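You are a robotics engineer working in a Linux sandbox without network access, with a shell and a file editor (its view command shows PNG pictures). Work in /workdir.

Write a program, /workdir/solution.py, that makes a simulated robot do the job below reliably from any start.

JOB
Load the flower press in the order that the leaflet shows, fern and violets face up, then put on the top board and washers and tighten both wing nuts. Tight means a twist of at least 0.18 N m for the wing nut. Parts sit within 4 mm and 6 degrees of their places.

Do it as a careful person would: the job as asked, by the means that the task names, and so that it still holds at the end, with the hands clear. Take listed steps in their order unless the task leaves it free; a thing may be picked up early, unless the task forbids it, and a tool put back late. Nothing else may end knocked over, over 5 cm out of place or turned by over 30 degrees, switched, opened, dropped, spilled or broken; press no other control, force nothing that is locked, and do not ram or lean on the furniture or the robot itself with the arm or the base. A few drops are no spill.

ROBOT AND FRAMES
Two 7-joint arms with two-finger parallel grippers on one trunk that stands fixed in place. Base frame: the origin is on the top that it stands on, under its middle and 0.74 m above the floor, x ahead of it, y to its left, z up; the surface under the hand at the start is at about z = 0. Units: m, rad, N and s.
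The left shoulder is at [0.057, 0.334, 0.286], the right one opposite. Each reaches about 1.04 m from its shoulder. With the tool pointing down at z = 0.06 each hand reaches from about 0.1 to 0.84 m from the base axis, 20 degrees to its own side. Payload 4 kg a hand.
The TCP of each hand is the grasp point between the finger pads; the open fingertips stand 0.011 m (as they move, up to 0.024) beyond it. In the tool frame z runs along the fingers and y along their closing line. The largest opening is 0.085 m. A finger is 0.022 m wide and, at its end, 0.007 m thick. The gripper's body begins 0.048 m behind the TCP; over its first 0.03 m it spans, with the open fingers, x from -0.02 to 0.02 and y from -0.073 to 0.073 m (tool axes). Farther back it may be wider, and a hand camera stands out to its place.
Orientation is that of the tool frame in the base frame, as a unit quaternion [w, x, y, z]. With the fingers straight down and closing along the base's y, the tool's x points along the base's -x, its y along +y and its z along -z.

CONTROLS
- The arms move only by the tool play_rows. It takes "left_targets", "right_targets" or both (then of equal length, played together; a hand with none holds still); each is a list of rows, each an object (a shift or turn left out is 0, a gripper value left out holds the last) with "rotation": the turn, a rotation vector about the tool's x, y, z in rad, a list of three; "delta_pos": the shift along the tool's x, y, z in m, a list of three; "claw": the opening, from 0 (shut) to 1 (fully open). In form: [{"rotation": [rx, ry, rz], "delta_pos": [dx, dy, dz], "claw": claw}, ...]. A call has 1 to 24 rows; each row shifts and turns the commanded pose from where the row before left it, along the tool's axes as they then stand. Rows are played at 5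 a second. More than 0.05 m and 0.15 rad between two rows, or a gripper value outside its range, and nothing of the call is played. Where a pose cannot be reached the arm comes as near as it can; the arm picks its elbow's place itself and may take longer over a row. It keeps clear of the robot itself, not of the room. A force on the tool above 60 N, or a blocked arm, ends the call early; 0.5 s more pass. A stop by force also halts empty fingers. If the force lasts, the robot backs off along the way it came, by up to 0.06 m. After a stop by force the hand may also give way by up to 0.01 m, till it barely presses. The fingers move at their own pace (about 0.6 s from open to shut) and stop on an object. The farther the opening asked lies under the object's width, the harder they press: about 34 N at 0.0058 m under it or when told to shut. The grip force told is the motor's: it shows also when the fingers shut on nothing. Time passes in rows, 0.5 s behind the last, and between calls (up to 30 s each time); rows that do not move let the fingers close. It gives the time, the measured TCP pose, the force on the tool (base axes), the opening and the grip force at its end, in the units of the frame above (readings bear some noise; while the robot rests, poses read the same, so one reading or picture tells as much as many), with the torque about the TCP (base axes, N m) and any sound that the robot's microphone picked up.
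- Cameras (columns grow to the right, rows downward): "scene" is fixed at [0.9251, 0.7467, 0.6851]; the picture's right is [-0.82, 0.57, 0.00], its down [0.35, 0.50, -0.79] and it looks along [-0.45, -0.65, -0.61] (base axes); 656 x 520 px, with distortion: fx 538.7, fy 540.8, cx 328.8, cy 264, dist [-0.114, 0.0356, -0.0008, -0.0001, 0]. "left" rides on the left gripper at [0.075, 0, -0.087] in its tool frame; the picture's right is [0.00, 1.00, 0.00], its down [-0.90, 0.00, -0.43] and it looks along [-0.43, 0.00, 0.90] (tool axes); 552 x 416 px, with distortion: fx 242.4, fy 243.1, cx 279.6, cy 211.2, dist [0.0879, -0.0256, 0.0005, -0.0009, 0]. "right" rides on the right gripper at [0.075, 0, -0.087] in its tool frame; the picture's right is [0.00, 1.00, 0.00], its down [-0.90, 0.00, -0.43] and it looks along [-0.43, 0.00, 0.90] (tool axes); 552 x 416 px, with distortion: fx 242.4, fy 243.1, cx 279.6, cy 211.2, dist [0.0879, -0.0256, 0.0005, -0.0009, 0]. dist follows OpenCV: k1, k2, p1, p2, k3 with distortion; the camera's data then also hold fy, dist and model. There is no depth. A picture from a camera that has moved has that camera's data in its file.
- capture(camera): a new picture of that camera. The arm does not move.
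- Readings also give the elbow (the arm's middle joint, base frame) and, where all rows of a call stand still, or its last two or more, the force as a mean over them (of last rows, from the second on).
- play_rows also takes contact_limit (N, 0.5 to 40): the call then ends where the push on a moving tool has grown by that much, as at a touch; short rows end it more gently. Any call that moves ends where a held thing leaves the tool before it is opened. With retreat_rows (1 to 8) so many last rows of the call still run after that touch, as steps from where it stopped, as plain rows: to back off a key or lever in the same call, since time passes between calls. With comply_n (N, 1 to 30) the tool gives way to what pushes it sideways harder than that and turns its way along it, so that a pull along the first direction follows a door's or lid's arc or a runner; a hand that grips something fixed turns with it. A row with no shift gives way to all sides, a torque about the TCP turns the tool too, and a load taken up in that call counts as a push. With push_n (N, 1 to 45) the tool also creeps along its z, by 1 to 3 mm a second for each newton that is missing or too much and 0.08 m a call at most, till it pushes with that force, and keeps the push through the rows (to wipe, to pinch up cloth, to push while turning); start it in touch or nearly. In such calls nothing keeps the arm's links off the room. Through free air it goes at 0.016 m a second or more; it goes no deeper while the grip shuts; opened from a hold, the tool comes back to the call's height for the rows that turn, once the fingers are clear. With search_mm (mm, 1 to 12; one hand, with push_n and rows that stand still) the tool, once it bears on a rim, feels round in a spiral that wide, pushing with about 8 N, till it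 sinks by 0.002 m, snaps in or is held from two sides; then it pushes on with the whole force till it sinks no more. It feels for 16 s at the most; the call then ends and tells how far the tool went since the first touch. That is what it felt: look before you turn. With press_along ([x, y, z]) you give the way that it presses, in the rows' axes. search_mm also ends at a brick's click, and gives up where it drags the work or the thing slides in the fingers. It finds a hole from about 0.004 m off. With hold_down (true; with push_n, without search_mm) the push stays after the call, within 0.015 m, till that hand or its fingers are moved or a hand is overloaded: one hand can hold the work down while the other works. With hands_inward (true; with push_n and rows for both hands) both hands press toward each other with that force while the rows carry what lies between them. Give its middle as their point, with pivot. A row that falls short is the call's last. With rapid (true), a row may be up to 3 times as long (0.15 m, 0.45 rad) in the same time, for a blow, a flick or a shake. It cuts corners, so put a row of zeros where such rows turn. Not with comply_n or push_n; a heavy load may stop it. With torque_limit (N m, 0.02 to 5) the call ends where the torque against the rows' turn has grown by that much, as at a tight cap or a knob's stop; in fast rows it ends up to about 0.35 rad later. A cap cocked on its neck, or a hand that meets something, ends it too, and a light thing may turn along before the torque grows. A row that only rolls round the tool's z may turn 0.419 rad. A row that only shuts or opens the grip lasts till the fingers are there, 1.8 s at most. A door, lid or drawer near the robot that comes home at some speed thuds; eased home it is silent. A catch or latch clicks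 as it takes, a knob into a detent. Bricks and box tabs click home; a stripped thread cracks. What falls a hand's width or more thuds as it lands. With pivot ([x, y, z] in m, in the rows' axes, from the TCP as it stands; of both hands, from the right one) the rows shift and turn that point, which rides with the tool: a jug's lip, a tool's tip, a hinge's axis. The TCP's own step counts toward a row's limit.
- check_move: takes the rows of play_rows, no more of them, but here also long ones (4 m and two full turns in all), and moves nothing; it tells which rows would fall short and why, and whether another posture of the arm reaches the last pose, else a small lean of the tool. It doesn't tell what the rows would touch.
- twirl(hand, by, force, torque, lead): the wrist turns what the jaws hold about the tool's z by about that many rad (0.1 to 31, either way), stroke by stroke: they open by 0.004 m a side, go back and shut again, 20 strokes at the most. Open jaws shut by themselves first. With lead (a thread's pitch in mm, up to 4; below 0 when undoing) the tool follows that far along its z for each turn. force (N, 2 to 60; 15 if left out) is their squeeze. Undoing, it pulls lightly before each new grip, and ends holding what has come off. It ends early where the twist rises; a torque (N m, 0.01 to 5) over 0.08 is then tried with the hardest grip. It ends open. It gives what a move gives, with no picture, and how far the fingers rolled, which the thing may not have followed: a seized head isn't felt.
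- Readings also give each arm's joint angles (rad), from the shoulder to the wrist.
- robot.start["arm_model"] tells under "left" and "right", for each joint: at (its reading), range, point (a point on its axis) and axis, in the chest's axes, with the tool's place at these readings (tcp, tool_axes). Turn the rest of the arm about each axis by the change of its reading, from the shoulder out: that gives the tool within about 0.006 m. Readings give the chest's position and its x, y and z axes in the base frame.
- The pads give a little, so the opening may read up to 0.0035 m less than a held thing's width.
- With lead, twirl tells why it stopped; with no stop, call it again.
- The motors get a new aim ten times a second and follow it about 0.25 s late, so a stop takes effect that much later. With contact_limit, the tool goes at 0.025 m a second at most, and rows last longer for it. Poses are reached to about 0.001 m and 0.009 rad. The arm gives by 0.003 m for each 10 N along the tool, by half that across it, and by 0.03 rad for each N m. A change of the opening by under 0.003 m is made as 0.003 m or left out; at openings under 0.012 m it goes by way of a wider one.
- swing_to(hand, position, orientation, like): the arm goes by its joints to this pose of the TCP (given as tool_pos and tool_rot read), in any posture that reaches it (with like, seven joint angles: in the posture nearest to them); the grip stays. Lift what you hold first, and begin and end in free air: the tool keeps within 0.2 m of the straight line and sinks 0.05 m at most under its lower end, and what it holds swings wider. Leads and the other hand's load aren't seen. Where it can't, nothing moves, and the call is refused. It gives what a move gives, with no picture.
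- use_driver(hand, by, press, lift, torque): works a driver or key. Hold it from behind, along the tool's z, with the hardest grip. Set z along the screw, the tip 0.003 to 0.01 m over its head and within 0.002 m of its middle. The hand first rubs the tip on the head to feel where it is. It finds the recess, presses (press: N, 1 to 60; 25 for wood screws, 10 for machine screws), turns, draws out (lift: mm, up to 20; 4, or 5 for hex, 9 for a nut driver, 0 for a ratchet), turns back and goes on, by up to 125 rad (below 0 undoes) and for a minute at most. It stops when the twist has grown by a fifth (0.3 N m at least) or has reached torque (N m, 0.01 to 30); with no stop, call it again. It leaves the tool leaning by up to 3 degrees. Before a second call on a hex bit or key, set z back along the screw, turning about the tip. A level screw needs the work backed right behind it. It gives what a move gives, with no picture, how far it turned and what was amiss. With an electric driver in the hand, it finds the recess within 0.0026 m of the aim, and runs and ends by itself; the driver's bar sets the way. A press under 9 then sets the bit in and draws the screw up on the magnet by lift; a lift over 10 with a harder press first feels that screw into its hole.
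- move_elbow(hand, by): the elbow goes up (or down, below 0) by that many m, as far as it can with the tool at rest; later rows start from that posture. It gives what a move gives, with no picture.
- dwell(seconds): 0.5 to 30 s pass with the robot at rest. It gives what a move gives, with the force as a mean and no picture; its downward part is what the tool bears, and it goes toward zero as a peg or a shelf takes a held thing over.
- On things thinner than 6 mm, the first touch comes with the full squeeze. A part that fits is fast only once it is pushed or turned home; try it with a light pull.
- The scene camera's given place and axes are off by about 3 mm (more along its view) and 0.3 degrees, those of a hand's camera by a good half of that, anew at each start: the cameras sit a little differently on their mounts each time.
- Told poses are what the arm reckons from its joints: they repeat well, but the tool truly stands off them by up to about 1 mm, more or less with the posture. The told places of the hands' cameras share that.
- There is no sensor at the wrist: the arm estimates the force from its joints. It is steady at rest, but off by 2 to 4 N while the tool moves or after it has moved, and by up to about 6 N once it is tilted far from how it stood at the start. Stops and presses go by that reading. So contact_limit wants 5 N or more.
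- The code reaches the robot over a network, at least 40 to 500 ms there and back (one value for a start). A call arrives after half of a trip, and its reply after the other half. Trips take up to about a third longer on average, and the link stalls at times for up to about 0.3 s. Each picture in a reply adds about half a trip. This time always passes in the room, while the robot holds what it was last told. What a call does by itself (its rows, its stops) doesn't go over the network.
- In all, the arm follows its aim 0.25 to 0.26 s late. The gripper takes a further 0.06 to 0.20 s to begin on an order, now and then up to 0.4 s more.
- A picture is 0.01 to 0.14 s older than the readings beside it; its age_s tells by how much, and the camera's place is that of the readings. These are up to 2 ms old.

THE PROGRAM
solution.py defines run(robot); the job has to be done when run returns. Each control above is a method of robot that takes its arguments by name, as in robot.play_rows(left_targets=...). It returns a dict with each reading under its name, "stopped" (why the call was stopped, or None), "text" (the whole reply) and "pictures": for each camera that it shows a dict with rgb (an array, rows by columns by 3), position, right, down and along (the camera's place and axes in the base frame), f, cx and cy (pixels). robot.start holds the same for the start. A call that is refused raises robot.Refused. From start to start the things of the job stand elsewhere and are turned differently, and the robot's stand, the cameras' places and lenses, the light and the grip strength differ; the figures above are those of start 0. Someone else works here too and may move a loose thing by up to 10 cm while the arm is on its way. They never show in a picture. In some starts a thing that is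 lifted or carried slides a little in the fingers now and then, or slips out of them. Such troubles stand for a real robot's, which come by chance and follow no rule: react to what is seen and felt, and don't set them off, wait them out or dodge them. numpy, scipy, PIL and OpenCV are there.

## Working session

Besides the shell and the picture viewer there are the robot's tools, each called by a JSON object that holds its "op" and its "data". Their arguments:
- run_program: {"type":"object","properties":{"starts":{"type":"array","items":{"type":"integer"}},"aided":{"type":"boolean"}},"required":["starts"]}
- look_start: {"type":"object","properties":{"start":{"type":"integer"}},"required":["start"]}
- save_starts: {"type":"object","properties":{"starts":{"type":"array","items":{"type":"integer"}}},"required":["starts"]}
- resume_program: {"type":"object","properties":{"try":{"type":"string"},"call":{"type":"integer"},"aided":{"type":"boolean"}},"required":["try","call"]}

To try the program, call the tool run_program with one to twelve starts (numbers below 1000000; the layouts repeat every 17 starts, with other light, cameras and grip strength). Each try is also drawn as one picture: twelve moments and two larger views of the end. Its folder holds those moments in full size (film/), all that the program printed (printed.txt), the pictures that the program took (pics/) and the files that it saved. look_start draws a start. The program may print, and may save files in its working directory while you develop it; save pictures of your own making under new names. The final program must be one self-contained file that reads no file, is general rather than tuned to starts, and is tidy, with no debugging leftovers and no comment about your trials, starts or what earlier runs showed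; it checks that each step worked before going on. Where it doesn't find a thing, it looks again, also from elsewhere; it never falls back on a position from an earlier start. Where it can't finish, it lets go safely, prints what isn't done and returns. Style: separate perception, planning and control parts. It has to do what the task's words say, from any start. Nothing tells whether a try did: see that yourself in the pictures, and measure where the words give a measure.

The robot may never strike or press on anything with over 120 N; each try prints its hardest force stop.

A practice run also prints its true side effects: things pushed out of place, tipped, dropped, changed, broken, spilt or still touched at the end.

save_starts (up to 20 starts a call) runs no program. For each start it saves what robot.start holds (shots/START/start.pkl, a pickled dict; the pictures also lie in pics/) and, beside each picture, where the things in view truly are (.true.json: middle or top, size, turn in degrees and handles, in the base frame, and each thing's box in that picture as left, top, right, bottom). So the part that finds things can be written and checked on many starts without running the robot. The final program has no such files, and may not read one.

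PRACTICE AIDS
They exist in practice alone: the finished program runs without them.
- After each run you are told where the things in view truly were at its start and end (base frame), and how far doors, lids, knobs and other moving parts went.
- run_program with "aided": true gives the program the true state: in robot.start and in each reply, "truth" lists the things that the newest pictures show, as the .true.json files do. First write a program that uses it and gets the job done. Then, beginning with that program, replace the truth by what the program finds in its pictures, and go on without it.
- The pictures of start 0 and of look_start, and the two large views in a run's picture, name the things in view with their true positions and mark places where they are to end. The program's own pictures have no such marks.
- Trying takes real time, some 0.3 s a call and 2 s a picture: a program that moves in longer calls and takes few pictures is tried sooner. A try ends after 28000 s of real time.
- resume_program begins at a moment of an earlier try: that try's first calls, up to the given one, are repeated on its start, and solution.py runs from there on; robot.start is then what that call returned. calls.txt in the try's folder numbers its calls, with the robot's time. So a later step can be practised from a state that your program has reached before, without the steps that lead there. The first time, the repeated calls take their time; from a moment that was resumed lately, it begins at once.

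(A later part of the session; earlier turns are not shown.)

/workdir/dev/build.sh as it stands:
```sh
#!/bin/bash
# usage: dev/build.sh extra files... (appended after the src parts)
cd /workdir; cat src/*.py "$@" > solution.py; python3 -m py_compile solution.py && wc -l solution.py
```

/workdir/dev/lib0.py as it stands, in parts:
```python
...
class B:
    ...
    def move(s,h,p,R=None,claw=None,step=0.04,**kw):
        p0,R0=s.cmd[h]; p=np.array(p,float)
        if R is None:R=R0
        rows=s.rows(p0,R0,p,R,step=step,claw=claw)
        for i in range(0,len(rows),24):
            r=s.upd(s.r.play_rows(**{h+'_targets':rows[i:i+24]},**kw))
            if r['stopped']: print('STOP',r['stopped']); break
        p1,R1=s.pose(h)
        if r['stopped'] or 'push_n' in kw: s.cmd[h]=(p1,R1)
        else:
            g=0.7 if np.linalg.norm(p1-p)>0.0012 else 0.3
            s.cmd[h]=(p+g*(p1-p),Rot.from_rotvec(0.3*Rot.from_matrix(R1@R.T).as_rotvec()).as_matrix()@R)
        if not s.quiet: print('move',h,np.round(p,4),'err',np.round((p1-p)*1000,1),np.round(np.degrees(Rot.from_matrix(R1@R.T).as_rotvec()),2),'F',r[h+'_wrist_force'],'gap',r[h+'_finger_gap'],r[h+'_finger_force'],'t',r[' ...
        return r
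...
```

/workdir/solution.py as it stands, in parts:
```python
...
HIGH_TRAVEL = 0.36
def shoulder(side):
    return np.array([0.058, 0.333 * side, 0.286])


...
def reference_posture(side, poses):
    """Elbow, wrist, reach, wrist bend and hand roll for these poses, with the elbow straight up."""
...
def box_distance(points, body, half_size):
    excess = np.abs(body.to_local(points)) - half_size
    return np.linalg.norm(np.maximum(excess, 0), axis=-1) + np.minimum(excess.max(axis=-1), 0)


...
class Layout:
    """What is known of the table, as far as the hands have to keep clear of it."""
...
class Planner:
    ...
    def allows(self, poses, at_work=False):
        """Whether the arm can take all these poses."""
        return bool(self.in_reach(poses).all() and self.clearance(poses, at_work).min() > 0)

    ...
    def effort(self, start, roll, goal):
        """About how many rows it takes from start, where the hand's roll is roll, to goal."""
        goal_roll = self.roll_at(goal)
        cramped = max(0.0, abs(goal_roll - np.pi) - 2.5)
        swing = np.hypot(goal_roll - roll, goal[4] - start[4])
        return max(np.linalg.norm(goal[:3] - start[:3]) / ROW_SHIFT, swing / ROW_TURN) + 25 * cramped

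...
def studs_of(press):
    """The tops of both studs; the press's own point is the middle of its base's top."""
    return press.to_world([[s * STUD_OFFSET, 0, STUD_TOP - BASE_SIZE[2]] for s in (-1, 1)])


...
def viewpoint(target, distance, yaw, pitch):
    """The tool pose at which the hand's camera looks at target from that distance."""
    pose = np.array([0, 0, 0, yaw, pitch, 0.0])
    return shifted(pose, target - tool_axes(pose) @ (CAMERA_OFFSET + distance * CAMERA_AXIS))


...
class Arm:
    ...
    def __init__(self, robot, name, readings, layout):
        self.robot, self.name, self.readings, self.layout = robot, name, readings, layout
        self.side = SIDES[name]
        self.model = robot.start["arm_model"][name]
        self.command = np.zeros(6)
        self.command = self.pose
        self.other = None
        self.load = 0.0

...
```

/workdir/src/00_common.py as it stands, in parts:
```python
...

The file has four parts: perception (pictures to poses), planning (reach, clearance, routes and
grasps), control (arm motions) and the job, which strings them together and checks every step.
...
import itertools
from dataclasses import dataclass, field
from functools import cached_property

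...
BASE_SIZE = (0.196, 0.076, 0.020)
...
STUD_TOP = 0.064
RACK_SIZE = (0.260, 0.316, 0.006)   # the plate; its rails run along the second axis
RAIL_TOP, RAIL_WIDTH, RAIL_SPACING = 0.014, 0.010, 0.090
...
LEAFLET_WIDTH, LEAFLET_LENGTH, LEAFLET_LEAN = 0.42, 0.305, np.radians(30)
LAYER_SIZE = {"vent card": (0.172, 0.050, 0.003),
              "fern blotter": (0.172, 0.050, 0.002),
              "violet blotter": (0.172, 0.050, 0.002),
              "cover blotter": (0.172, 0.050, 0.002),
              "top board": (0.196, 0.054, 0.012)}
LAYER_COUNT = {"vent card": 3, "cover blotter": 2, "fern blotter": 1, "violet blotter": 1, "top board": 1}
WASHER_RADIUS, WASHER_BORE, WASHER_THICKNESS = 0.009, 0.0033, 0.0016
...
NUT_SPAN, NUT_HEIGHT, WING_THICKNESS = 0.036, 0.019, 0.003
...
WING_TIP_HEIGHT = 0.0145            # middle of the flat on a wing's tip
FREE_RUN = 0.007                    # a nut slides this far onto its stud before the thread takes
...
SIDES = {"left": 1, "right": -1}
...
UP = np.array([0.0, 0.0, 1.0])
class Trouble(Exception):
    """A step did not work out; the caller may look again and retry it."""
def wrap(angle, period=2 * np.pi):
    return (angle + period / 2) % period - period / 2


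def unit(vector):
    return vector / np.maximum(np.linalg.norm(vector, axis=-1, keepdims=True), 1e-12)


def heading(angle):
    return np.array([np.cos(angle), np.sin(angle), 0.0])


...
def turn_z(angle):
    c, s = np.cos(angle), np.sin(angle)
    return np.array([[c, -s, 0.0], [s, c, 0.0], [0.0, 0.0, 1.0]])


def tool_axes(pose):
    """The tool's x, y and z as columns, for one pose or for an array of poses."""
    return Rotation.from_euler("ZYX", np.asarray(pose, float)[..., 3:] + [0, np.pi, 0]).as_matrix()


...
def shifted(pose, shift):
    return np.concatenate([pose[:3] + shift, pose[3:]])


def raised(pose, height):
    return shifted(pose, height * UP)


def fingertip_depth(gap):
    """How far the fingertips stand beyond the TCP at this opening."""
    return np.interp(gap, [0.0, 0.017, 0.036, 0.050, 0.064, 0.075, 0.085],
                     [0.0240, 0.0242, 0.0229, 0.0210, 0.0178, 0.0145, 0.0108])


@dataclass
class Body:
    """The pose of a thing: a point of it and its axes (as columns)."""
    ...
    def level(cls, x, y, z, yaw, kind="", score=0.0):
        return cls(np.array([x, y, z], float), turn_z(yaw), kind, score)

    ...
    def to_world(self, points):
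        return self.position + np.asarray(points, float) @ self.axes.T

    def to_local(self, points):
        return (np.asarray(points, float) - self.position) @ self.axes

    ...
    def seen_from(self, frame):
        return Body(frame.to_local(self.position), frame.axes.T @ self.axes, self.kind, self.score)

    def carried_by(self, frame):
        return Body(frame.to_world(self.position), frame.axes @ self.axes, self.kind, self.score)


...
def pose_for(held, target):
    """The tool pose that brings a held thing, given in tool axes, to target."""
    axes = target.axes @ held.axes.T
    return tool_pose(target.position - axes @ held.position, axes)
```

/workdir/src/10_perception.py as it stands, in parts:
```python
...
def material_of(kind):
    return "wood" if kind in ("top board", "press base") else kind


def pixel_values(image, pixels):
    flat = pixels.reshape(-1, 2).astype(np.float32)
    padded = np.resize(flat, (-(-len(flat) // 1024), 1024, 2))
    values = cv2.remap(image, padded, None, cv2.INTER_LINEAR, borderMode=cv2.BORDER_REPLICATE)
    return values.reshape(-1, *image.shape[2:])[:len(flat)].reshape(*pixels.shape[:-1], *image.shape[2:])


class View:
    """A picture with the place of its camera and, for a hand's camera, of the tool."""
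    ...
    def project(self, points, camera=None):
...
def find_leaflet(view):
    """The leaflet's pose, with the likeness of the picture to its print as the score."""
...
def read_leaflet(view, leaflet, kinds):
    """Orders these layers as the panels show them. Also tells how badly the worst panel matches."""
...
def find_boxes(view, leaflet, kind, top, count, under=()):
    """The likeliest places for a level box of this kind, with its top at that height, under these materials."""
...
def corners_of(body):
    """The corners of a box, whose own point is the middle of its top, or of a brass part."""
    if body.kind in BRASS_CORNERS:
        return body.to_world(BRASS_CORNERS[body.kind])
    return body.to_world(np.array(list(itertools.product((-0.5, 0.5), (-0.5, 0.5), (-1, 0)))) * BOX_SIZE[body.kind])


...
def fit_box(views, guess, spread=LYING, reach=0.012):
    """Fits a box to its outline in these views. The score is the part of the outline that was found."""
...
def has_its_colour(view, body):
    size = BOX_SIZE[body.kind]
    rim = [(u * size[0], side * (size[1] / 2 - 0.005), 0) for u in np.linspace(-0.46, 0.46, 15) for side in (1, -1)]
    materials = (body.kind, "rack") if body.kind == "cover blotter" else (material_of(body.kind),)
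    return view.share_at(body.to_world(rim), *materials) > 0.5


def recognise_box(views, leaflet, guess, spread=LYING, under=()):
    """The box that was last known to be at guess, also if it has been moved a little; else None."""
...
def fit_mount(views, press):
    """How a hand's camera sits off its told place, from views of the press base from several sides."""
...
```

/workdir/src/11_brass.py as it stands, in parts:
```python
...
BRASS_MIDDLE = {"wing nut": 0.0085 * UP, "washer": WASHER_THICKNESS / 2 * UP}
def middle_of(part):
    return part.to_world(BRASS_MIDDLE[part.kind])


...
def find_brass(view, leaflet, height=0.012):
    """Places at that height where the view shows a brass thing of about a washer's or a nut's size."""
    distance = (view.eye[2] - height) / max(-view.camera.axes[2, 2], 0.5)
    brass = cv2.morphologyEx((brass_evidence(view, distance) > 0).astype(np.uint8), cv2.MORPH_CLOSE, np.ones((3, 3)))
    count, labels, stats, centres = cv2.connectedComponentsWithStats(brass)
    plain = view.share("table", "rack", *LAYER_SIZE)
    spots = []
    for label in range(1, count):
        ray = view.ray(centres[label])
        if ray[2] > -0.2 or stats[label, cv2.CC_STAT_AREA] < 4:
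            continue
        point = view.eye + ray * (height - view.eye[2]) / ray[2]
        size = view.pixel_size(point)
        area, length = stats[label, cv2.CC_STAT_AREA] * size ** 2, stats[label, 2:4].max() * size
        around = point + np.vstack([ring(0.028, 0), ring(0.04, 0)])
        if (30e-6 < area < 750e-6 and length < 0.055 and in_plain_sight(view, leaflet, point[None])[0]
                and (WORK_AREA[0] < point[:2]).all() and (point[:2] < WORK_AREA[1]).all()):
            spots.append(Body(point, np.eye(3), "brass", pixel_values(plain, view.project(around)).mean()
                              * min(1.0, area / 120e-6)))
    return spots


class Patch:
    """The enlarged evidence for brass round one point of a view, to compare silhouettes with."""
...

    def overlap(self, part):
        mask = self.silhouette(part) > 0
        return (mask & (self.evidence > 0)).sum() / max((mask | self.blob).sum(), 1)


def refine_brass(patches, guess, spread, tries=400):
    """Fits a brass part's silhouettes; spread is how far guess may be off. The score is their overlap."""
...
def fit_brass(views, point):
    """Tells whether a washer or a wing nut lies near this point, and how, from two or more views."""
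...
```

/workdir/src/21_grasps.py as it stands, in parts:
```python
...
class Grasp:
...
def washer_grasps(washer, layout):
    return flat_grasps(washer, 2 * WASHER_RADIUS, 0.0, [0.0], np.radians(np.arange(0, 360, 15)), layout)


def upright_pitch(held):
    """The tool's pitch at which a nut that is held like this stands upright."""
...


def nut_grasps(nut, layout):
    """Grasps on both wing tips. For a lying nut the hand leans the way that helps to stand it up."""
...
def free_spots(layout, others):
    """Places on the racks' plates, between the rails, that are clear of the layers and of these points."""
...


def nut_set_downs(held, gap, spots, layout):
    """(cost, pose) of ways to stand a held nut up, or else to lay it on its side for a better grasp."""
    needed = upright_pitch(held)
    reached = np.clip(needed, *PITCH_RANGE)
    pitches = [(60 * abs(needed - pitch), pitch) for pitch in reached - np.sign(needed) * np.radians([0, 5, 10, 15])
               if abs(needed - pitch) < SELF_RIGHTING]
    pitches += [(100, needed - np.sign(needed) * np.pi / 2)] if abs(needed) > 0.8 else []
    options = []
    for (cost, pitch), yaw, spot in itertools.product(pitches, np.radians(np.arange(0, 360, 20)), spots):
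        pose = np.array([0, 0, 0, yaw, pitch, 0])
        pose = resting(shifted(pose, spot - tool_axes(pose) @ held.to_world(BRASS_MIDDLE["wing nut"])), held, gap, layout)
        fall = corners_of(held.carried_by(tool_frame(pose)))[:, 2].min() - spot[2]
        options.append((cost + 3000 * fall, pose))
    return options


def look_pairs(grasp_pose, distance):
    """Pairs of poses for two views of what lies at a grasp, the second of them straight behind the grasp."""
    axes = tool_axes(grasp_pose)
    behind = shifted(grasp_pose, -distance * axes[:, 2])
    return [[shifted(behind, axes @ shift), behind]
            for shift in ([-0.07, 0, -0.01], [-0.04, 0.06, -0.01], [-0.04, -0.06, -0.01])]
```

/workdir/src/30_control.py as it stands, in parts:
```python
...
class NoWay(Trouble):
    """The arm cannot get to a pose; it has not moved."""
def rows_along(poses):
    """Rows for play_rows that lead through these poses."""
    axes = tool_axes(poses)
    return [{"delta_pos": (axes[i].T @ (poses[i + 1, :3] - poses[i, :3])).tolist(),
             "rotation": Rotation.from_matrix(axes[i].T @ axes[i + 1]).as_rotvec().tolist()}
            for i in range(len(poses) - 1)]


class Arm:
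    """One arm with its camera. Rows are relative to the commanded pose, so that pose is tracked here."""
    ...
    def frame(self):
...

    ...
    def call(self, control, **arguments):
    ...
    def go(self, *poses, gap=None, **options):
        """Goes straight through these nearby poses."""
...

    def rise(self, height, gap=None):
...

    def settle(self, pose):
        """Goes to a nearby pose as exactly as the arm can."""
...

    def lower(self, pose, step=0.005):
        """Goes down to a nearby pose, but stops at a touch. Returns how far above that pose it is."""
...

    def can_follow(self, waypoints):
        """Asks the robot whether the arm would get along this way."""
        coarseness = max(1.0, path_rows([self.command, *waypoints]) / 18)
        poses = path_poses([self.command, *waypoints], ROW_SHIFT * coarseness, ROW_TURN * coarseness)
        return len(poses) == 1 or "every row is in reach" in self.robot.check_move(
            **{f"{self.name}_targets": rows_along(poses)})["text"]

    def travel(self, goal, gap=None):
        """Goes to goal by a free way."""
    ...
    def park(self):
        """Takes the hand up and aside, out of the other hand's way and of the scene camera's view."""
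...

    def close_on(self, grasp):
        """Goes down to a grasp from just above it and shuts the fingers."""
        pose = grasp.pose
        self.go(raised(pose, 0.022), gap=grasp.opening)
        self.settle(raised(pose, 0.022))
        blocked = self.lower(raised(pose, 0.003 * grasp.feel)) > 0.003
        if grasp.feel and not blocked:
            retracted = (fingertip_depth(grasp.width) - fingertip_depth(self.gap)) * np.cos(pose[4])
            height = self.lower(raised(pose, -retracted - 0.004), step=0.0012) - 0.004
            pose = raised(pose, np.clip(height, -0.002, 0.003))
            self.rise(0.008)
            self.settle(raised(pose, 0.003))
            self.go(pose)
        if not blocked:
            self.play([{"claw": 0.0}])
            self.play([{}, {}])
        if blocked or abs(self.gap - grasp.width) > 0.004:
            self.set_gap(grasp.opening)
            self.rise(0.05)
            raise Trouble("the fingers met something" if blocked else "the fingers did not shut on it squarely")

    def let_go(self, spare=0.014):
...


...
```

```bash
cd /workdir; python3 - <<'E'
p='src/00_common.py'; s=open(p).read()
s=s.replace("@dataclass\nclass Body","@dataclass(eq=False)\nclass Body")
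open(p,'w').write(s)
p='src/21_grasps.py'; s=open(p).read()
a=s.index("def look_pairs")
s=s[:a]+'''def look_pairs(grasp_pose):
    """Pairs of poses for two views of what lies at a grasp, the second of them straight behind the grasp."""
    axes = tool_axes(grasp_pose)
    behind = shifted(grasp_pose, -0.065 * axes[:, 2])
    shifts = [axes @ shift for shift in ([-0.07, 0, -0.005], [-0.045, 0.06, -0.005], [-0.045, -0.06, -0.005])]
    return [[shifted(behind, [*shift[:2], max(shift[2], 0.0)]), behind] for shift in shifts]


def press_lookout(press, yaw, aside=0.0):
    """A pose from which the hand sees one end and both sides of the press base.

    With a layer in the fingers, the hand has to stand higher and aside.
    """
    back, height = (0.0, 0.18) if aside else (0.058, 0.115)
    place = press.position - back * heading(yaw) + aside * heading(yaw + np.pi / 2)
    return np.array([place[0], place[1], height, yaw, 0, 0])


def holding_grasps(layout, stud):
    """Grasps across the top board at the far end from a stud, with the hand leaning away from it."""
    away = unit((layout.press.position - stud) * [1, 1, 0])
    width, grasps = LAYER_SIZE["top board"][1], []
    for turned, lean, along in itertools.product((0, np.pi), np.radians([35, 28, 21, 14]), (0.084, 0.068)):
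        yaw = layout.press.yaw + turned
        pose = np.array([0, 0, 0, yaw, lean * np.sign(heading(yaw) @ away), 0])
        pad = (layout.press.position + along * away) * [1, 1, 0] + (layout.stack_top - 0.006) * UP
        pose = shifted(pose, pad - tool_axes(pose)[:, 2] * (fingertip_depth(width) - 0.006))
        grasps.append(Grasp(pose, width, width + 0.02, 30 * abs(lean - 0.55) + 300 * (0.084 - along)))
    return grasps


def turning_sweep(side, stud):
    """Capsules round an arm that turns a nut on this stud."""
    pose = np.array([*(stud + 0.012 * UP), 0, 0, 0])
    elbow, wrist = (joint[0] for joint in reference_posture(side, pose[None])[:2])
    return [(stud + 0.05 * UP, stud + 0.09 * UP, 0.065), (stud + 0.11 * UP, stud + 0.17 * UP, 0.101),
            (stud, wrist, 0.047), (wrist, elbow, 0.047), (elbow, shoulder(side), 0.047)]
'''
open(p,'w').write(s)
p='src/30_control.py'; s=open(p).read()
a=s.index("@dataclass\nclass Option")
s=s[:a]+'''@dataclass(eq=False)
class Option:
    """One way to do a step. It begins at the first of the free poses and goes on to those at the work."""
    arm: Arm
    free: list
    work: list = field(default_factory=list)
    cost: float = 0.0
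    gap: float = None
    detail: object = None


def ranked(options, together=False, keep_off=()):
    """Yields the options that the arms can do, the best first."""
    @cache
    def planner(arm, gap):
        made = arm.planner(gap, alone=not together)
        made.other_arm += keep_off
        return made

    def price(option):
        arm = option.arm
        reach = reference_posture(arm.side, (option.free + option.work)[-1][None])[2][0]
        return (option.cost + planner(arm, option.gap).effort(arm.command, arm.roll, option.free[0])
                + 400 * max(0.0, reach - 0.66, 0.32 - reach) + 15 * (arm.parked and not arm.other.parked))

    for option in sorted(options, key=price):
        checks = planner(option.arm, option.gap)
        if checks.allows(np.array(option.free)) and (not option.work or checks.allows(np.array(option.work), True)):
            yield option


def begin(options, together=False):
    """Takes an arm to the beginning of the first of these options that it can get to, and returns that one.

    The other arm is parked first, unless the two are to work together.
    """
    for option in itertools.islice(options, 10):
        try:
            if not together:
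                option.arm.other.park()
            option.arm.travel(option.free[0], option.gap)
            return option
        except NoWay:
            continue
    raise NoWay("no arm can get there")
'''
open(p,'w').write(s)
p='src/00_common.py'; s=open(p).read()
s=s.replace("from functools import cached_property","from functools import cache, cached_property")
open(p,'w').write(s)
E
cat > src/40_scout.py <<'E'


# ======================================================================================
# The job: looking for things
# ======================================================================================

SURVEY_SPOTS = [np.array([x, y, 0.0]) for x in (0.45, 0.2, 0.7) for y in (0.0, 0.32, -0.32)]
ALL_YAWS = np.radians(np.arange(0, 360, 15))


def apart(a, b):
    return np.linalg.norm((a.position - b.position)[:2])


class Scout:
    """Moves the cameras to find things, and keeps the layout up to date."""

    def __init__(self, robot, arms, layout):
        self.robot, self.arms, self.layout = robot, arms, layout
        self.brass = []                 # washers and nuts that still lie about

    def view_of(self, target, distance):
        options = [Option(arm, [viewpoint(target, distance, yaw, pitch)], cost=20 * abs(pitch - 0.3))
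                   for arm in self.arms for yaw in ALL_YAWS[::2] for pitch in (0.44, 0.2, -0.1)]
        return begin(ranked(options)).arm.look()

    def overviews(self, near=SURVEY_SPOTS[0]):
        """Yields pictures of the table: the scene camera's, then the hands' from one place after another."""
        for arm in self.arms:
            arm.park()
        yield View(self.robot.capture(camera="scene")["pictures"]["scene"])
        for spot in sorted(SURVEY_SPOTS, key=lambda spot: np.linalg.norm(spot - near)):
            with suppress(NoWay):
                yield self.view_of(spot, 0.40 + 0.5 * self.layout.floor)

    def survey(self):
        """Finds the leaflet, the racks, the press and the layers. Returns the layers' order."""
        layout, order = self.layout, None
        kinds = [kind for kind, count in LAYER_COUNT.items() for _ in range(count)]
        for view in self.overviews():
            if order is None:
                leaflet = find_leaflet(view)
                if leaflet.score > 0.65:
                    layout.leaflet, layout.floor = leaflet, 0.0
                    reading, doubt = read_leaflet(view, leaflet, kinds)
                    order = reading if doubt < 3.5 else None
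            self.note_boxes(view)
            if order and layout.press and len(layout.racks) == 2:
                return order
        raise Trouble("the leaflet, the press or a rack is not to be seen")

    def note_boxes(self, view):
        layout = self.layout
        for rack in find_boxes(view, layout.leaflet, "rack", RACK_SIZE[2], 2, (*LAYER_SIZE, "wood", "dark")):
            if rack.score > 0.68 and all(apart(rack, known) > 0.2 for known in layout.racks):
                layout.racks.append(fit_box([view], rack))
        if layout.press is None:
            for press in find_boxes(view, layout.leaflet, "press base", BASE_SIZE[2], 3):
                if press.score > 0.68 and not self.rack_under(press):
                    layout.press = fit_box([view], press)
                    break
        for kind, count in LAYER_COUNT.items():
            for layer in find_boxes(view, layout.leaflet, kind, RAIL_TOP + LAYER_SIZE[kind][2], count + 2):
                known = [other for other in layout.layers if other.kind == kind]
                if (layer.score > 0.5 and self.rack_under(layer) and len(known) < count
                        and all(apart(layer, other) > 0.04 for other in layout.layers)):
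                    layer = fit_box([view], layer)
                    layout.layers += [layer] if layer.score > 0.4 else []
        for rack in layout.racks:
            if sum(rack.to_local(layer.position)[0] for layer in layout.layers if self.rack_under(layer) is rack) < 0:
                rack.axes = rack.axes @ turn_z(np.pi)

    def rack_under(self, thing):
        return next((rack for rack in self.layout.racks
                     if (np.abs(rack.to_local(thing.position)[:2]) < np.array(RACK_SIZE[:2]) / 2).all()), None)

    def calibrate(self, arm):
        """Learns how a hand's camera sits, by looking at the press from two opposite sides."""
        for _ in range(3):
            press = self.layout.press
            pairs = [[viewpoint(press.position, 0.2, press.yaw + quarter * np.pi / 2 + half, pitch) for half in (0, np.pi)]
                     for quarter in range(4) for pitch in (0.25, 0.0)]
            option = begin(ranked([Option(arm, pair, cost=-20 * pair[0][4]) for pair in pairs]))
            views = [arm.look()]
            arm.travel(option.free[1])
            views.append(arm.look())
            found = [recognise_box([view], self.layout.leaflet, press, LYING + [0, 0, 0.005, 0, 0, 0]) for view in views]
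            if all(found) and apart(*found) < 0.012:
                guess = Body.level(*found[1].position[:2], BASE_SIZE[2], found[1].yaw, press.kind)
                arm.mount = fit_mount(views, guess)
                self.layout.press = fit_box(views, guess)
                return
            self.search_press()
        raise Trouble("the press base is not to be seen from close by")

    def search_press(self):
        layout = self.layout
        for view in self.overviews(layout.press.position):
            found = find_boxes(view, layout.leaflet, "press base", BASE_SIZE[2], 3, map(material_of, layout.stack))
            found = [press for press in found if press.score > 0.55 and apart(press, layout.press) < 0.15]
            if found:
                layout.press = Body.level(*found[0].position, layout.press.yaw + wrap(found[0].yaw - layout.press.yaw, np.pi),
                                          "press base")
                return
        raise Trouble("the press is not to be seen")

    def measure_press(self, view):
        """Updates the press's place from a close view. Returns whether it was still where it had been."""
        layout, before = self.layout, self.layout.press

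        def fitted(guess):
            layout.press = Body.level(*guess.position, before.yaw + wrap(guess.yaw - before.yaw, np.pi), before.kind)
            stack = [corners_of(layout.on_press(kind, layout.stack_top)) for kind in layout.stack[-1:]]
            press = fit_box([view.behind(*stack)], layout.press, LYING + [0, 0, 0.001, 0, 0, 0], 0.007)
            layout.press = Body.level(*press.position[:2], BASE_SIZE[2], press.yaw, press.kind, press.score)
            return press.score > 0.55

        if fitted(before):
            return apart(layout.press, before) < 0.004 or fitted(layout.press)
        nearby = find_boxes(view, layout.leaflet, before.kind, BASE_SIZE[2], 2, map(material_of, layout.stack))
        if not any(apart(guess, before) < 0.14 and fitted(guess) for guess in nearby):
            layout.press = before
            self.search_press()
        return False

    def search_layer(self, kind, near):
        """Yields places where a layer of this kind may lie, other than in the stack."""
        layout, tried = self.layout, []
        for view in self.overviews(near):
            for layer in find_boxes(view, layout.leaflet, kind, RAIL_TOP, LAYER_COUNT[kind] + 2):
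                on_press = apart(layer, layout.press) < 0.03 and abs(wrap(layer.yaw - layout.press.yaw, np.pi)) < 0.2
                stacked = on_press and material_of(kind) in ["wood", *layout.stack][-1:]
                if layer.score > 0.45 and not stacked and all(apart(layer, other) > 0.02 for other in tried):
                    tried.append(layer)
                    yield fit_box([view], layer)

    def note_brass(self, view):
        """Adds the brass things that this view shows away from the press. Returns the new ones."""
        fresh = [spot for spot in find_brass(view, self.layout.leaflet)
                 if spot.score > 0.4 and all(apart(spot, known) > 0.02 for known in self.brass)
                 and min(np.linalg.norm(np.cross(stud - 0.01 * UP - view.eye, unit(spot.position - view.eye)))
                         for stud in studs_of(self.layout.press)) > 0.02
                 and box_distance(spot.position, self.layout.press, [0.06, 0.03, 0.03]) > 0]
        self.brass += fresh
        return fresh

    def survey_racks(self):
        """Measures the emptied racks from close by and notes the brass parts on and round them."""
        for index, rack in enumerate(self.layout.racks):
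            with suppress(NoWay):
                view = self.view_of(rack.to_world([-0.05, 0, 0]), 0.36)
                rack = fit_box([view], rack, reach=0.02)
                if rack.score > 0.4:
                    self.layout.racks[index] = rack
                self.note_brass(view)

    def search_brass(self, kind, near):
        """Yields places where a washer or a wing nut may lie, the likeliest first."""
        def likeliest(spots):
            return sorted(spots, key=lambda spot: (spot.kind != kind) - spot.score + np.linalg.norm(spot.position - near))

        yield from likeliest([spot for spot in self.brass if spot.kind == kind])
        for view in self.overviews(near):
            yield from likeliest(self.note_brass(view))
            yield from likeliest([spot for spot in self.brass if spot.kind == kind])
E
cat > src/41_skills.py <<'E'


# ======================================================================================
# The job: taking things and putting them on the press
# ======================================================================================

HOVER = 0.005                           # between the studs' tips and what is about to go over them
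PROBES = [(0, 0), (1.3, 0), (-1.3, 0), (0, 1.1), (0, -1.1), (2.5, 0), (-2.5, 0)]    # millimetres, in tool axes


class NotThere(Trouble):
    """A closer look does not show the thing that was expected."""


def aligned(a, b, angle):
    return np.abs([wrap(a[3] - b[3]), a[4] - b[4], a[5] - b[5]]).max() < angle


class Hands:
    """The skills: each one looks before it acts and raises Trouble when it does not work out."""

    def __init__(self, arms, layout, scout):
        self.arms, self.layout, self.scout = arms, layout, scout

    def lift(self, arm, thing, grasp):
        arm.close_on(grasp)
        held = thing.seen_from(arm.frame)
        centre = held.position if thing.kind in LAYER_SIZE else held.to_world(
            WING_TIP_HEIGHT * UP if thing.kind == "wing nut" else np.zeros(3))
        held.position = held.position - [0, centre[1], 0]
        arm.held = held
        arm.go(raised(arm.command, 0.02), raised(arm.command, max(0.03, 0.09 - arm.command[2])))

    def take_layer(self, layer):
        """Takes the layer that is thought to lie there. Returns the arm."""
        layout = self.layout
        for _ in range(4):
            options = [Option(arm, [raised(grasp.pose, 0.085)], [grasp.pose], grasp.cost, grasp.opening)
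                       for grasp in layer_grasps(layer, layout) for arm in self.arms]
            arm = begin(ranked(options)).arm
            seen = self.measure_layer(arm, layer)
            layout.layers[:] = [other for other in layout.layers if other is not layer] + [seen] * bool(seen)
            if seen is None:
                raise NotThere(f"the {layer.kind} is not where it was")
            layer, grasps = seen, sorted(layer_grasps(seen, layout), key=lambda grasp: grasp.cost)
            for grasp in grasps:
                if (aligned(grasp.pose, arm.command, 0.15) and np.linalg.norm((grasp.pose - arm.command)[:2]) < 0.025
                        and arm.planner(grasp.opening).allows(grasp.pose, at_work=True)):
                    layout.layers.remove(layer)
                    self.lift(arm, layer, grasp)
                    return arm
        raise Trouble(f"the {layer.kind} cannot be taken as it lies")

    def measure_layer(self, arm, guess):
        views = [arm.look()]
        layer = recognise_box(views, self.layout.leaflet, guess, LYING + [0, 0, 0.004, 0, 0, 0])
        if layer and layer.score > 0.85:
            return layer
        sideways = [[shifted(arm.command, 0.07 * side * heading(arm.command[3] + np.pi / 2) + 0.02 * UP)] for side in (1, -1)]
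        with suppress(NoWay):
            begin(ranked([Option(arm, poses) for poses in sideways]))
            views.append(arm.look())
        return recognise_box(views, self.layout.leaflet, layer or guess, ANYHOW)

    def take_brass(self, spot, kind):
        """Takes the washer or nut that is thought to lie there. Returns the arm."""
        part, arm = spot, None
        for _ in range(5):
            if arm is None:
                grasps = [Grasp(np.array([*(spot.position + 0.015 * UP), yaw, pitch, 0]), 0, 0, 40 * abs(pitch))
                          for yaw in ALL_YAWS for pitch in (0, 0.35, -0.35, 0.7)]
            else:
                grasps = washer_grasps(part, self.layout) if kind == "washer" else nut_grasps(part, self.layout)
            options = [Option(hand, pair, [grasp.pose, raised(grasp.pose, 0.03)] * (arm is not None),
                              grasp.cost + 2 * rank, 0.065, grasp)
                       for grasp in sorted(grasps, key=lambda grasp: grasp.cost)[:150] for hand in self.arms
                       for rank, pair in enumerate(look_pairs(grasp.pose))]
            best = next(ranked(options), None)
            if (best and best.arm is arm and aligned(best.detail.pose, arm.command, 0.2)
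                    and np.linalg.norm(best.free[1][:3] - arm.command[:3]) < 0.03):
                self.scout.brass.remove(part)
                if kind == "washer" and part.position[2] > RACK_SIZE[2] + 0.004:
                    self.layout.pegs.append(part.position + 0.004 * UP)
                self.lift(arm, part, best.detail)
                return arm
            option = begin(ranked(options))
            arm, part = option.arm, self.measure_brass(option.arm, part, option.free[1])
            if part.kind != kind:
                raise NotThere(f"this is no {kind}")
        raise Trouble(f"the {kind} cannot be taken as it lies")

    def measure_brass(self, arm, guess, second_pose):
        """Looks at a brass part from here and from a second pose, and notes what it is and how it lies."""
        known = self.scout.brass
        known.remove(guess)
        expected = middle_of(guess)
        views = [arm.look()]
        spots = [spot for spot in find_brass(views[0], self.layout.leaflet, expected[2])
                 if spot.score > 0.2 and apart(spot, guess) < 0.13 and all(apart(spot, other) > 0.012 for other in known)]
        if spots:
            found = min(spots, key=lambda spot: apart(spot, guess)).position
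            follow = shifted(second_pose, found - expected)
            if np.linalg.norm(found - expected) > 0.012 and arm.planner().allows(follow):
                second_pose = follow
            arm.go(second_pose)
            part = fit_brass(views + [arm.look()], found)
            if part.score > 0.6:
                known.append(part)
                return part
        raise NotThere("no brass part lies where one was expected")

    def watch_held(self, arm):
        """Looks at what the hand holds and follows a slide. Returns the view, and how far the thing had slid."""
        view, before = arm.look(), arm.held
        guess = before.carried_by(view.tool)
        if before.kind in LAYER_SIZE:
            thing = fit_box([view], guess, HELD)
            found = thing.score > 0.45
        else:
            patch = Patch(view, middle_of(guess))
            thing = refine_brass([patch], guess, np.array([0.002, 0.002, 0.002, 0.1, 0.1, 0.1]))
            ray = unit(middle_of(guess) - view.eye)
            thing.position = thing.position - ray * (ray @ (middle_of(thing) - middle_of(guess)))
            found = thing.score > 0.5
        if not found:
            raise Trouble(f"the {before.kind} does not sit in the fingers as it should")
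        arm.held = thing.seen_from(view.tool)
        return view.behind(corners_of(thing)), np.linalg.norm(corners_of(thing) - corners_of(guess), axis=1).max()

    def thread_on(self, arm, seat, final_height):
        """Puts what the hand holds over the studs and lets go.

        seat(turned, height) is the thing's pose over the studs with its underside at that height.
        """
        layout, kind = self.layout, arm.held.kind

        def pose_at(turned, height):
            return pose_for(arm.held, seat(turned, height))

        for _ in range(4):
            options = []
            for turned in np.pi / 2 * np.arange(4):
                hover, down = pose_at(turned, STUD_TOP + HOVER), pose_at(turned, final_height)
                if abs(wrap(hover[3] - layout.press.yaw, np.pi)) < np.pi / 4:
                    options += [Option(arm, [press_lookout(layout.press, hover[3], aside), raised(hover, 0.025)],
                                       [hover, down], detail=turned)
                                for aside in ((0.115, -0.115) if kind in LAYER_SIZE else (0.0,))]
            turned = begin(ranked(options)).detail
            if self.scout.measure_press(self.watch_held(arm)[0]):
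                break
        else:
            raise Trouble("the press does not stay in its place")

        arm.go(raised(pose_at(turned, STUD_TOP + HOVER), 0.025), pose_at(turned, STUD_TOP + HOVER))
        for probe in PROBES:
            self.watch_held(arm)
            aside = arm.frame.axes @ [*probe, 0] / 1000
            arm.settle(shifted(pose_at(turned, STUD_TOP + HOVER), aside))
            arm.lower(shifted(pose_at(turned, final_height), aside), step=0.003)
            slid = self.watch_held(arm)[1]
            underside = corners_of(arm.held.carried_by(arm.frame))[:, 2]
            if np.sort(underside)[min(3, len(underside) // 8 + 2)] < max(final_height + 0.005, STUD_TOP - 0.0035) and slid < 0.004:
                arm.let_go()
                arm.go(raised(arm.command, 0.03), raised(arm.command, 0.11 - arm.command[2]))
                return
            arm.go(raised(pose_at(turned, STUD_TOP + HOVER), 0.002))
        raise Trouble(f"the {kind} does not go over the studs")

    def overhang(self, arm):
        """How far the fingertips reach below what they hold."""
        return fingertip_depth(arm.gap) - corners_of(arm.held)[:, 2].max()

    def place_layer(self, arm):
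        layout, kind = self.layout, arm.held.kind
        drop = 0.0 if kind == "top board" else max(self.overhang(arm), 0.0)
        self.thread_on(arm, lambda turned, height: layout.on_press(kind, height + LAYER_SIZE[kind][2], turned),
                       layout.stack_top + drop + 0.001)

    def is_stacked(self, view, kind):
        """Whether this view shows a layer of this kind lying flat over the studs, on top of the stack."""
        seat = self.layout.on_press(kind, self.layout.stack_top + LAYER_SIZE[kind][2])
        layer = fit_box([view], seat, ANYHOW * [0.2, 0.2, 0.5, 0.1, 0.4, 0.2], 0.006)
        error = np.abs(corners_of(layer) - corners_of(seat)).max(axis=0)
        return layer.score > 0.5 and has_its_colour(view, layer) and (error < [0.004, 0.004, 0.005]).all()

    def place_brass(self, arm, end):
        layout, kind = self.layout, arm.held.kind
        final_height = (layout.stack_top + max(self.overhang(arm), 0.0) + 0.001 if kind == "washer"
                        else STUD_TOP - FREE_RUN - 0.002)
        self.thread_on(arm, lambda turned, height: self.on_stud(kind, end, height, turned), final_height)

    def on_stud(self, kind, end, height, turned=0.0):
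        return Body.level(*studs_of(self.layout.press)[end][:2], height, self.layout.press.yaw + turned, kind)

    def seen_on_stud(self, view, kind, end):
        """The washer or the nut on a stud, if this view shows it there; else None."""
        if kind == "washer":
            guesses = [self.on_stud(kind, end, self.layout.stack_top)]
        else:
            guesses = [self.on_stud(kind, end, height, turned) for turned in ALL_YAWS[:12]
                       for height in (STUD_TOP - FREE_RUN - 0.001, self.layout.stack_top + WASHER_THICKNESS + 0.001)]
        patch = Patch(view, middle_of(guesses[0]))
        guess = max(guesses, key=patch.support)
        part = refine_brass([patch], guess, np.array([0.0005, 0.0005, 0.002, 0, 0, 0.2 * (kind != "washer")]))
        wings = part.to_world([[side * 0.014, 0, 0.012] for side in (1, -1)])
        has_wings = kind == "washer" or patch.evidence_at(wings).min() > 0
        return part if part.score > 0.45 and has_wings and np.linalg.norm(part.position - guess.position) < 0.004 else None

    def stand_nut_up(self, arm):
        """Sets a nut down upright, or at least so that the next grasp can do that."""
        self.watch_held(arm)
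        spots = free_spots(self.layout, [part.position for part in self.scout.brass])
        options = [Option(arm, [raised(pose, 0.06)], [pose], cost)
                   for cost, pose in nut_set_downs(arm.held, arm.gap, spots, self.layout)]
        pose = begin(ranked(options)).work[0]
        self.set_down(arm, pose)

    def set_down(self, arm, pose):
        arm.go(raised(pose, 0.012))
        arm.lower(raised(pose, -0.001), step=0.002)
        thing = arm.held.carried_by(arm.frame)
        (self.layout.layers if thing.kind in LAYER_SIZE else self.scout.brass).append(thing)
        arm.let_go()
        arm.go(raised(arm.command, 0.03), raised(arm.command, 0.07))

    def hold_press(self, holder, end):
        """Holds the press by its top board, at the far end from this stud."""
        layout = self.layout
        for _ in range(3):
            stud = studs_of(layout.press)[end]
            options = [Option(holder, [press_lookout(layout.press, grasp.pose[3])], [raised(grasp.pose, 0.05), grasp.pose],
                              grasp.cost, grasp.opening, index)
                       for index, grasp in enumerate(holding_grasps(layout, stud))]
            sweep = turning_sweep(holder.other.side, stud)
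            options = [option for option in ranked(options)
                       if next(ranked([Option(holder, [], option.work[1:], gap=option.gap)], keep_off=sweep), None)]
            index = begin(iter(options)).detail
            if self.scout.measure_press(holder.look()):
                grasp = holding_grasps(layout, studs_of(layout.press)[end])[index]
                holder.go(raised(grasp.pose, 0.05))
                holder.close_on(grasp)
                return
        raise Trouble("the press does not stay in its place")

    def grip_nut_on_stud(self, worker, end):
        layout = self.layout
        stud = studs_of(layout.press)[end]
        outward = np.arctan2(*(layout.press.position - stud)[1::-1])
        begin(ranked([Option(worker, [press_lookout(layout.press, outward)], gap=0.06)], together=True), together=True)
        view = worker.look()
        self.scout.measure_press(view)
        nut = self.seen_on_stud(view, "wing nut", end)
        if nut is None:
            raise NotThere("the wing nut is not on its stud")
        nut = self.on_stud(nut.kind, end, nut.position[2], nut.yaw - layout.press.yaw)
        grasps = [Grasp(np.array([*nut.to_world((WING_TIP_HEIGHT + fingertip_depth(NUT_SPAN) - 0.007) * UP),
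                                  nut.yaw + side * np.pi / 2, 0, 0]), NUT_SPAN, NUT_SPAN + 0.012) for side in (1, -1)]
        options = [Option(worker, [raised(grasp.pose, 0.035)], [grasp.pose], gap=grasp.opening, detail=grasp) for grasp in grasps]
        worker.close_on(begin(ranked(options, together=True), together=True).detail)
E
cat > src/42_job.py <<'E'


# ======================================================================================
# The job: its steps in order
# ======================================================================================

ATTEMPTS = 7


class Job:
    def __init__(self, robot):
        self.layout = Layout(floor=LEAFLET_LENGTH * np.cos(LEAFLET_LEAN) + 0.01)
        readings = dict(robot.start)
        self.arms = [Arm(robot, name, readings, self.layout) for name in SIDES]
        self.arms[0].other, self.arms[1].other = self.arms[::-1]
        self.scout = Scout(robot, self.arms, self.layout)
        self.hands = Hands(self.arms, self.layout, self.scout)

    def prepare(self):
        for arm in self.arms:
            arm.rise(HIGH_TRAVEL - arm.command[2])
        order = self.scout.survey()
        for arm in self.arms:
            self.scout.calibrate(arm)
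        return order

    def take(self, places, take_at):
        for place in places:
            with suppress(NotThere):
                return take_at(place)
        raise Trouble("it is nowhere to be seen")

    def load_layer(self, kind):
        layout = self.layout
        busy = min(self.arms, key=lambda arm: arm.parked)
        known = sorted((layer for layer in layout.layers if layer.kind == kind),
                       key=lambda layer: np.linalg.norm(layer.position - shoulder(busy.side)))
        arm = self.take(itertools.chain(known, self.scout.search_layer(kind, busy.command[:3])), self.hands.take_layer)
        self.hands.place_layer(arm)
        if not self.hands.is_stacked(arm.look(), kind):
            raise Trouble(f"the {kind} does not lie flat on the stack")
        layout.stack.append(kind)

    def put_on_stud(self, kind, filled):
        busy = min(self.arms, key=lambda arm: arm.parked)
        near = busy.command[:3]
        for _ in range(4):
            arm = self.take(self.scout.search_brass(kind, near), lambda spot: self.hands.take_brass(spot, kind))
            if kind == "washer" or abs(upright_pitch(arm.held)) < 0.4:
                break
            self.hands.stand_nut_up(arm)
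            near = self.scout.brass[-1].position
        else:
            raise Trouble("the wing nut does not stand up")
        studs = studs_of(self.layout.press)
        end = min({0, 1} - filled, key=lambda end: np.linalg.norm(studs[end] - shoulder(arm.side)))
        self.hands.place_brass(arm, end)
        if not self.hands.seen_on_stud(arm.look(), kind, end):
            raise Trouble(f"the {kind} is not on its stud")
        filled.add(end)

    def tighten(self, end):
        studs = studs_of(self.layout.press)
        worker = max(self.arms, key=lambda arm: (studs[end] - studs[1 - end]) @ unit(shoulder(arm.side) - studs[end]))
        self.hands.hold_press(worker.other, end)
        self.hands.grip_nut_on_stud(worker, end)
        self.hands.turn_tight(worker)
        worker.rise(0.06)
        worker.park()
        worker.other.let_go(0.02)
        worker.other.rise(0.08)

    def recover(self):
        for arm in self.arms:
            if arm.held:
                raise Trouble("held")
            if arm.command[2] < 0.1:
                arm.rise(0.11 - arm.command[2])

    def persist(self, step, *arguments):
        for attempt in range(ATTEMPTS):
            try:
                return step(*arguments)
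            except Trouble as trouble:
                print(f"Trying again: {trouble}.")
                self.recover()
        raise Trouble("it did not work")

    def do(self):
        for kind in self.prepare():
            self.persist(self.load_layer, kind)
        self.scout.survey_racks()
        for kind in ("washer", "wing nut"):
            filled = set()
            while len(filled) < 2:
                self.persist(self.put_on_stud, kind, filled)
        for end in (0, 1):
            self.persist(self.tighten, end)
        for arm in self.arms:
            arm.park()


def run(robot):
    Job(robot).do()
E
python3 - <<'E'
p='/workdir/src/00_common.py'; s=open(p).read()
s=s.replace("from dataclasses","from contextlib import suppress\nfrom dataclasses")
open(p,'w').write(s)
p='/workdir/src/11_brass.py'; s=open(p).read()
s=s.replace('''        area, length = stats[label, cv2.CC_STAT_AREA] * size ** 2, stats[label, 2:4].max() * size
''','''        area = stats[label, cv2.CC_STAT_AREA] * size ** 2
        length = 2 * cv2.minEnclosingCircle(np.argwhere(labels == label).astype(np.float32))[1] * size
''').replace('''            spots.append(Body(point, np.eye(3), "brass", pixel_values(plain, view.project(around)).mean()
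                              * min(1.0, area / 120e-6)))''','''            kind = "washer" if length < 0.024 else "wing nut"
            score = pixel_values(plain, view.project(around)).mean() * min(1.0, area / 120e-6)
            spots.append(Body(point - BRASS_MIDDLE[kind], np.eye(3), kind, score))''').replace("stats[label, cv2.CC_STAT_AREA] < 4:","stats[label, cv2.CC_STAT_AREA] < 10:")
s=s.replace('''    def overlap(self, part):''','''    def evidence_at(self, points):
        return pixel_values(self.evidence, (self.view.project(points) - self.corner) * self.ZOOM)

    def overlap(self, part):''')
open(p,'w').write(s)
p='/workdir/src/41_skills.py'; s=open(p).read()
s=s.replace("found = min(spots, key=lambda spot: apart(spot, guess)).position","found = middle_of(min(spots, key=lambda spot: apart(spot, guess)))")
s=s.replace("np.array([*(spot.position + 0.015 * UP), yaw, pitch, 0])","np.array([*(middle_of(spot) + 0.015 * UP), yaw, pitch, 0])")
open(p,'w').write(s)
p='/workdir/src/30_control.py'; s=open(p).read()
s=s.replace('''        reach = reference_posture(arm.side, (option.free + option.work)[-1][None])[2][0]
        return (option.cost + planner(arm, option.gap).effort(arm.command, arm.roll, option.free[0])''','''        poses = option.free + option.work
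        reach = reference_posture(arm.side, poses[-1][None])[2][0]
        return (option.cost + planner(arm, option.gap).effort(arm.command, arm.roll, poses[0])''')
s=s.replace('''        if checks.allows(np.array(option.free)) and (not option.work or checks.allows(np.array(option.work), True)):''','''        if all(checks.allows(np.array(poses), poses is option.work) for poses in (option.free, option.work) if poses):''')
open(p,'w').write(s)
E
cat > dev/trace.py <<'E'


# ---- dev tracing ----
import pickle, time, traceback, functools
np.set_printoptions(precision=1, suppress=True, linewidth=220)
LOG=[]; OUT=open('trace.txt','w'); G={}
def T(*a):
    print(f"{G['rd'].get('time_s',0):6.1f}",*a,file=OUT,flush=True)
def fmt(x):
    if isinstance(x,Body): return f"<{x.kind} {x.position*1000} y{np.degrees(x.yaw):.1f} t{np.degrees(x.tilt):.1f} s{x.score:.2f}>"
    if isinstance(x,Arm): return x.name
    if isinstance(x,View): return f"V{getattr(x,'idx','')}"
    if isinstance(x,Option): return f"Opt({x.arm.name} {fmt(x.free[0])} c{x.cost:.0f})"
    if isinstance(x,Grasp): return f"Grasp({fmt(x.pose)} feel={x.feel} c{x.cost:.0f})"
    if isinstance(x,np.ndarray) and x.shape==(6,): return f"{x[:3]*1000}{np.degrees(x[3:])}"
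    if isinstance(x,(float,np.floating)): return f"{x:.4f}"
    if isinstance(x,(tuple,list)): return '('+','.join(fmt(i) for i in x)+')'
    if callable(x) or hasattr(x,'__next__'): return '..'
    return str(x)
def traced(owner,name,extra=None,args=True):
    f=globals()[name] if owner is None else getattr(owner,name)
    @functools.wraps(f)
    def g(*a,**k):
        A=' '.join(fmt(x) for x in a if not isinstance(x,(Hands,Scout,Job))) if args else ''
        try: r=f(*a,**k)
        except Trouble as e:
            T('!!',name,A,type(e).__name__,e); raise
        T(name,A,'->',fmt(r),extra(*a) if extra else ''); return r
    if owner is None: globals()[name]=g
    else: setattr(owner,name,g)
class Spy:
    def __init__(s,r): s.r=r; s.start=r.start; s.Refused=getattr(r,'Refused',Exception)
    def __getattr__(s,n):
        def f(**k):
            r=getattr(s.r,n)(**k)
            if n=='capture':
                LOG.append((k['camera'],r,{a:b for a,b in G['rd'].items() if a not in('pictures','truth','text','arm_model')}))
            elif n=='check_move':
                if 'every row' not in r['text']: T('   check:',r['text'][:200].replace('\n',' '))
            elif n!='play_rows' or r.get('stopped'): T('   ',n,r.get('stopped'),r['text'][:r['text'].find('time_s')][:400].replace('\n',' ') if n!='play_rows' else '')
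            if 'sound' in r['text'] or 'heard' in r['text']: T('    SOUND',[l for l in r['text'].split('\n') if 'sound' in l or 'heard' in l])
            return r
        return f
_look=Arm.look
def look(self):
    v=_look(self); v.idx=len(LOG)-1
    LOG[-1]+=(dict(mount=self.mount.copy(),gap=self.gap,tool=(v.tool.position,v.tool.axes),held=self.held and (self.held.position,self.held.axes,self.held.kind),press=(self.layout.press.position,self.layout.press.axes) if self.layout.press else None,stack=list(self.layout.stack)),)
    return v
Arm.look=look
def TRACE():
    traced(None,'begin',lambda *a:'',False)
    traced(Arm,'settle',lambda s,p:'err '+fmt(s.pose-s.near(p)))
    traced(Arm,'lower',lambda s,p:'err '+fmt(s.pose-s.near(p))+' F'+str(s.reading('wrist_force')))
    traced(Arm,'close_on',lambda s,g:f"gap {s.gap} F {s.reading('finger_force')} J {np.array(s.reading('joint angles'))}")
    traced(Scout,'survey',lambda s:fmt([s.layout.leaflet,s.layout.press,*s.layout.racks])+str(len(s.layout.layers)))
    traced(Scout,'calibrate',lambda s,a:str(a.mount*1000))
    traced(Scout,'measure_press',lambda s,v:fmt(s.layout.press))
    traced(Scout,'search_press'); traced(Scout,'note_brass')
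    for n in ('measure_layer','measure_brass','is_stacked','seen_on_stud','stand_nut_up','set_down'): traced(Hands,n)
    traced(Hands,'watch_held',lambda s,a:fmt(a.held)+f" p{np.degrees(upright_pitch(a.held)):.1f}")
    traced(Hands,'lift',lambda s,a,*_:fmt(a.held),False)
    for n in ('load_layer','put_on_stud','tighten'): traced(Job,n,lambda *a:'======')
_init=Job.__init__
def init(self,robot):
    _init(self,robot); G['rd']=self.arms[0].readings; G['job']=self
Job.__init__=init
_run=run
def run(robot):
    G['rd']={}; TRACE(); t0=time.process_time()
    try: (G.get('main') or _run)(Spy(robot))
    except Exception: traceback.print_exc(file=OUT); print(traceback.format_exc()[-700:])
    finally:
        print('robot time',G['rd'].get('time_s'),'cpu',round(time.process_time()-t0),'pics',len(LOG)); OUT.flush()
        pickle.dump(LOG,open('log.pkl','wb'))
E
cat > dev/exp2.py <<'E'

def turn_tight(self,worker):
    h=worker.other
    def rep(tag): T(tag,'z',worker.pose[2],'yaw',round(worker.pose[3],3),'gap',worker.gap,'Tq',worker.reading('wrist_torque'),'hold F',h.reading('wrist_force'),h.reading('wrist_torque'))
    rep('start')
    for k in range(3):
        r=worker.call('twirl',hand=worker.name,by=25,force=15,torque=0.3,lead=1.0); worker.command=worker.pose; rep('twirl')
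        T(r['text'].replace('\n',' | ')[:1500] if k==0 else '')
        if r['stopped'] or 'twist' in r['text']: break
Hands.turn_tight=turn_tight
E
dev/build.sh dev/trace.py dev/exp2.py; python3 -m pyflakes solution.py 2>/dev/null | head; python3 -c "
import os; os.chdir('/tmp'); exec(open('/workdir/solution.py').read())"
```

```text
1994 solution.py
```

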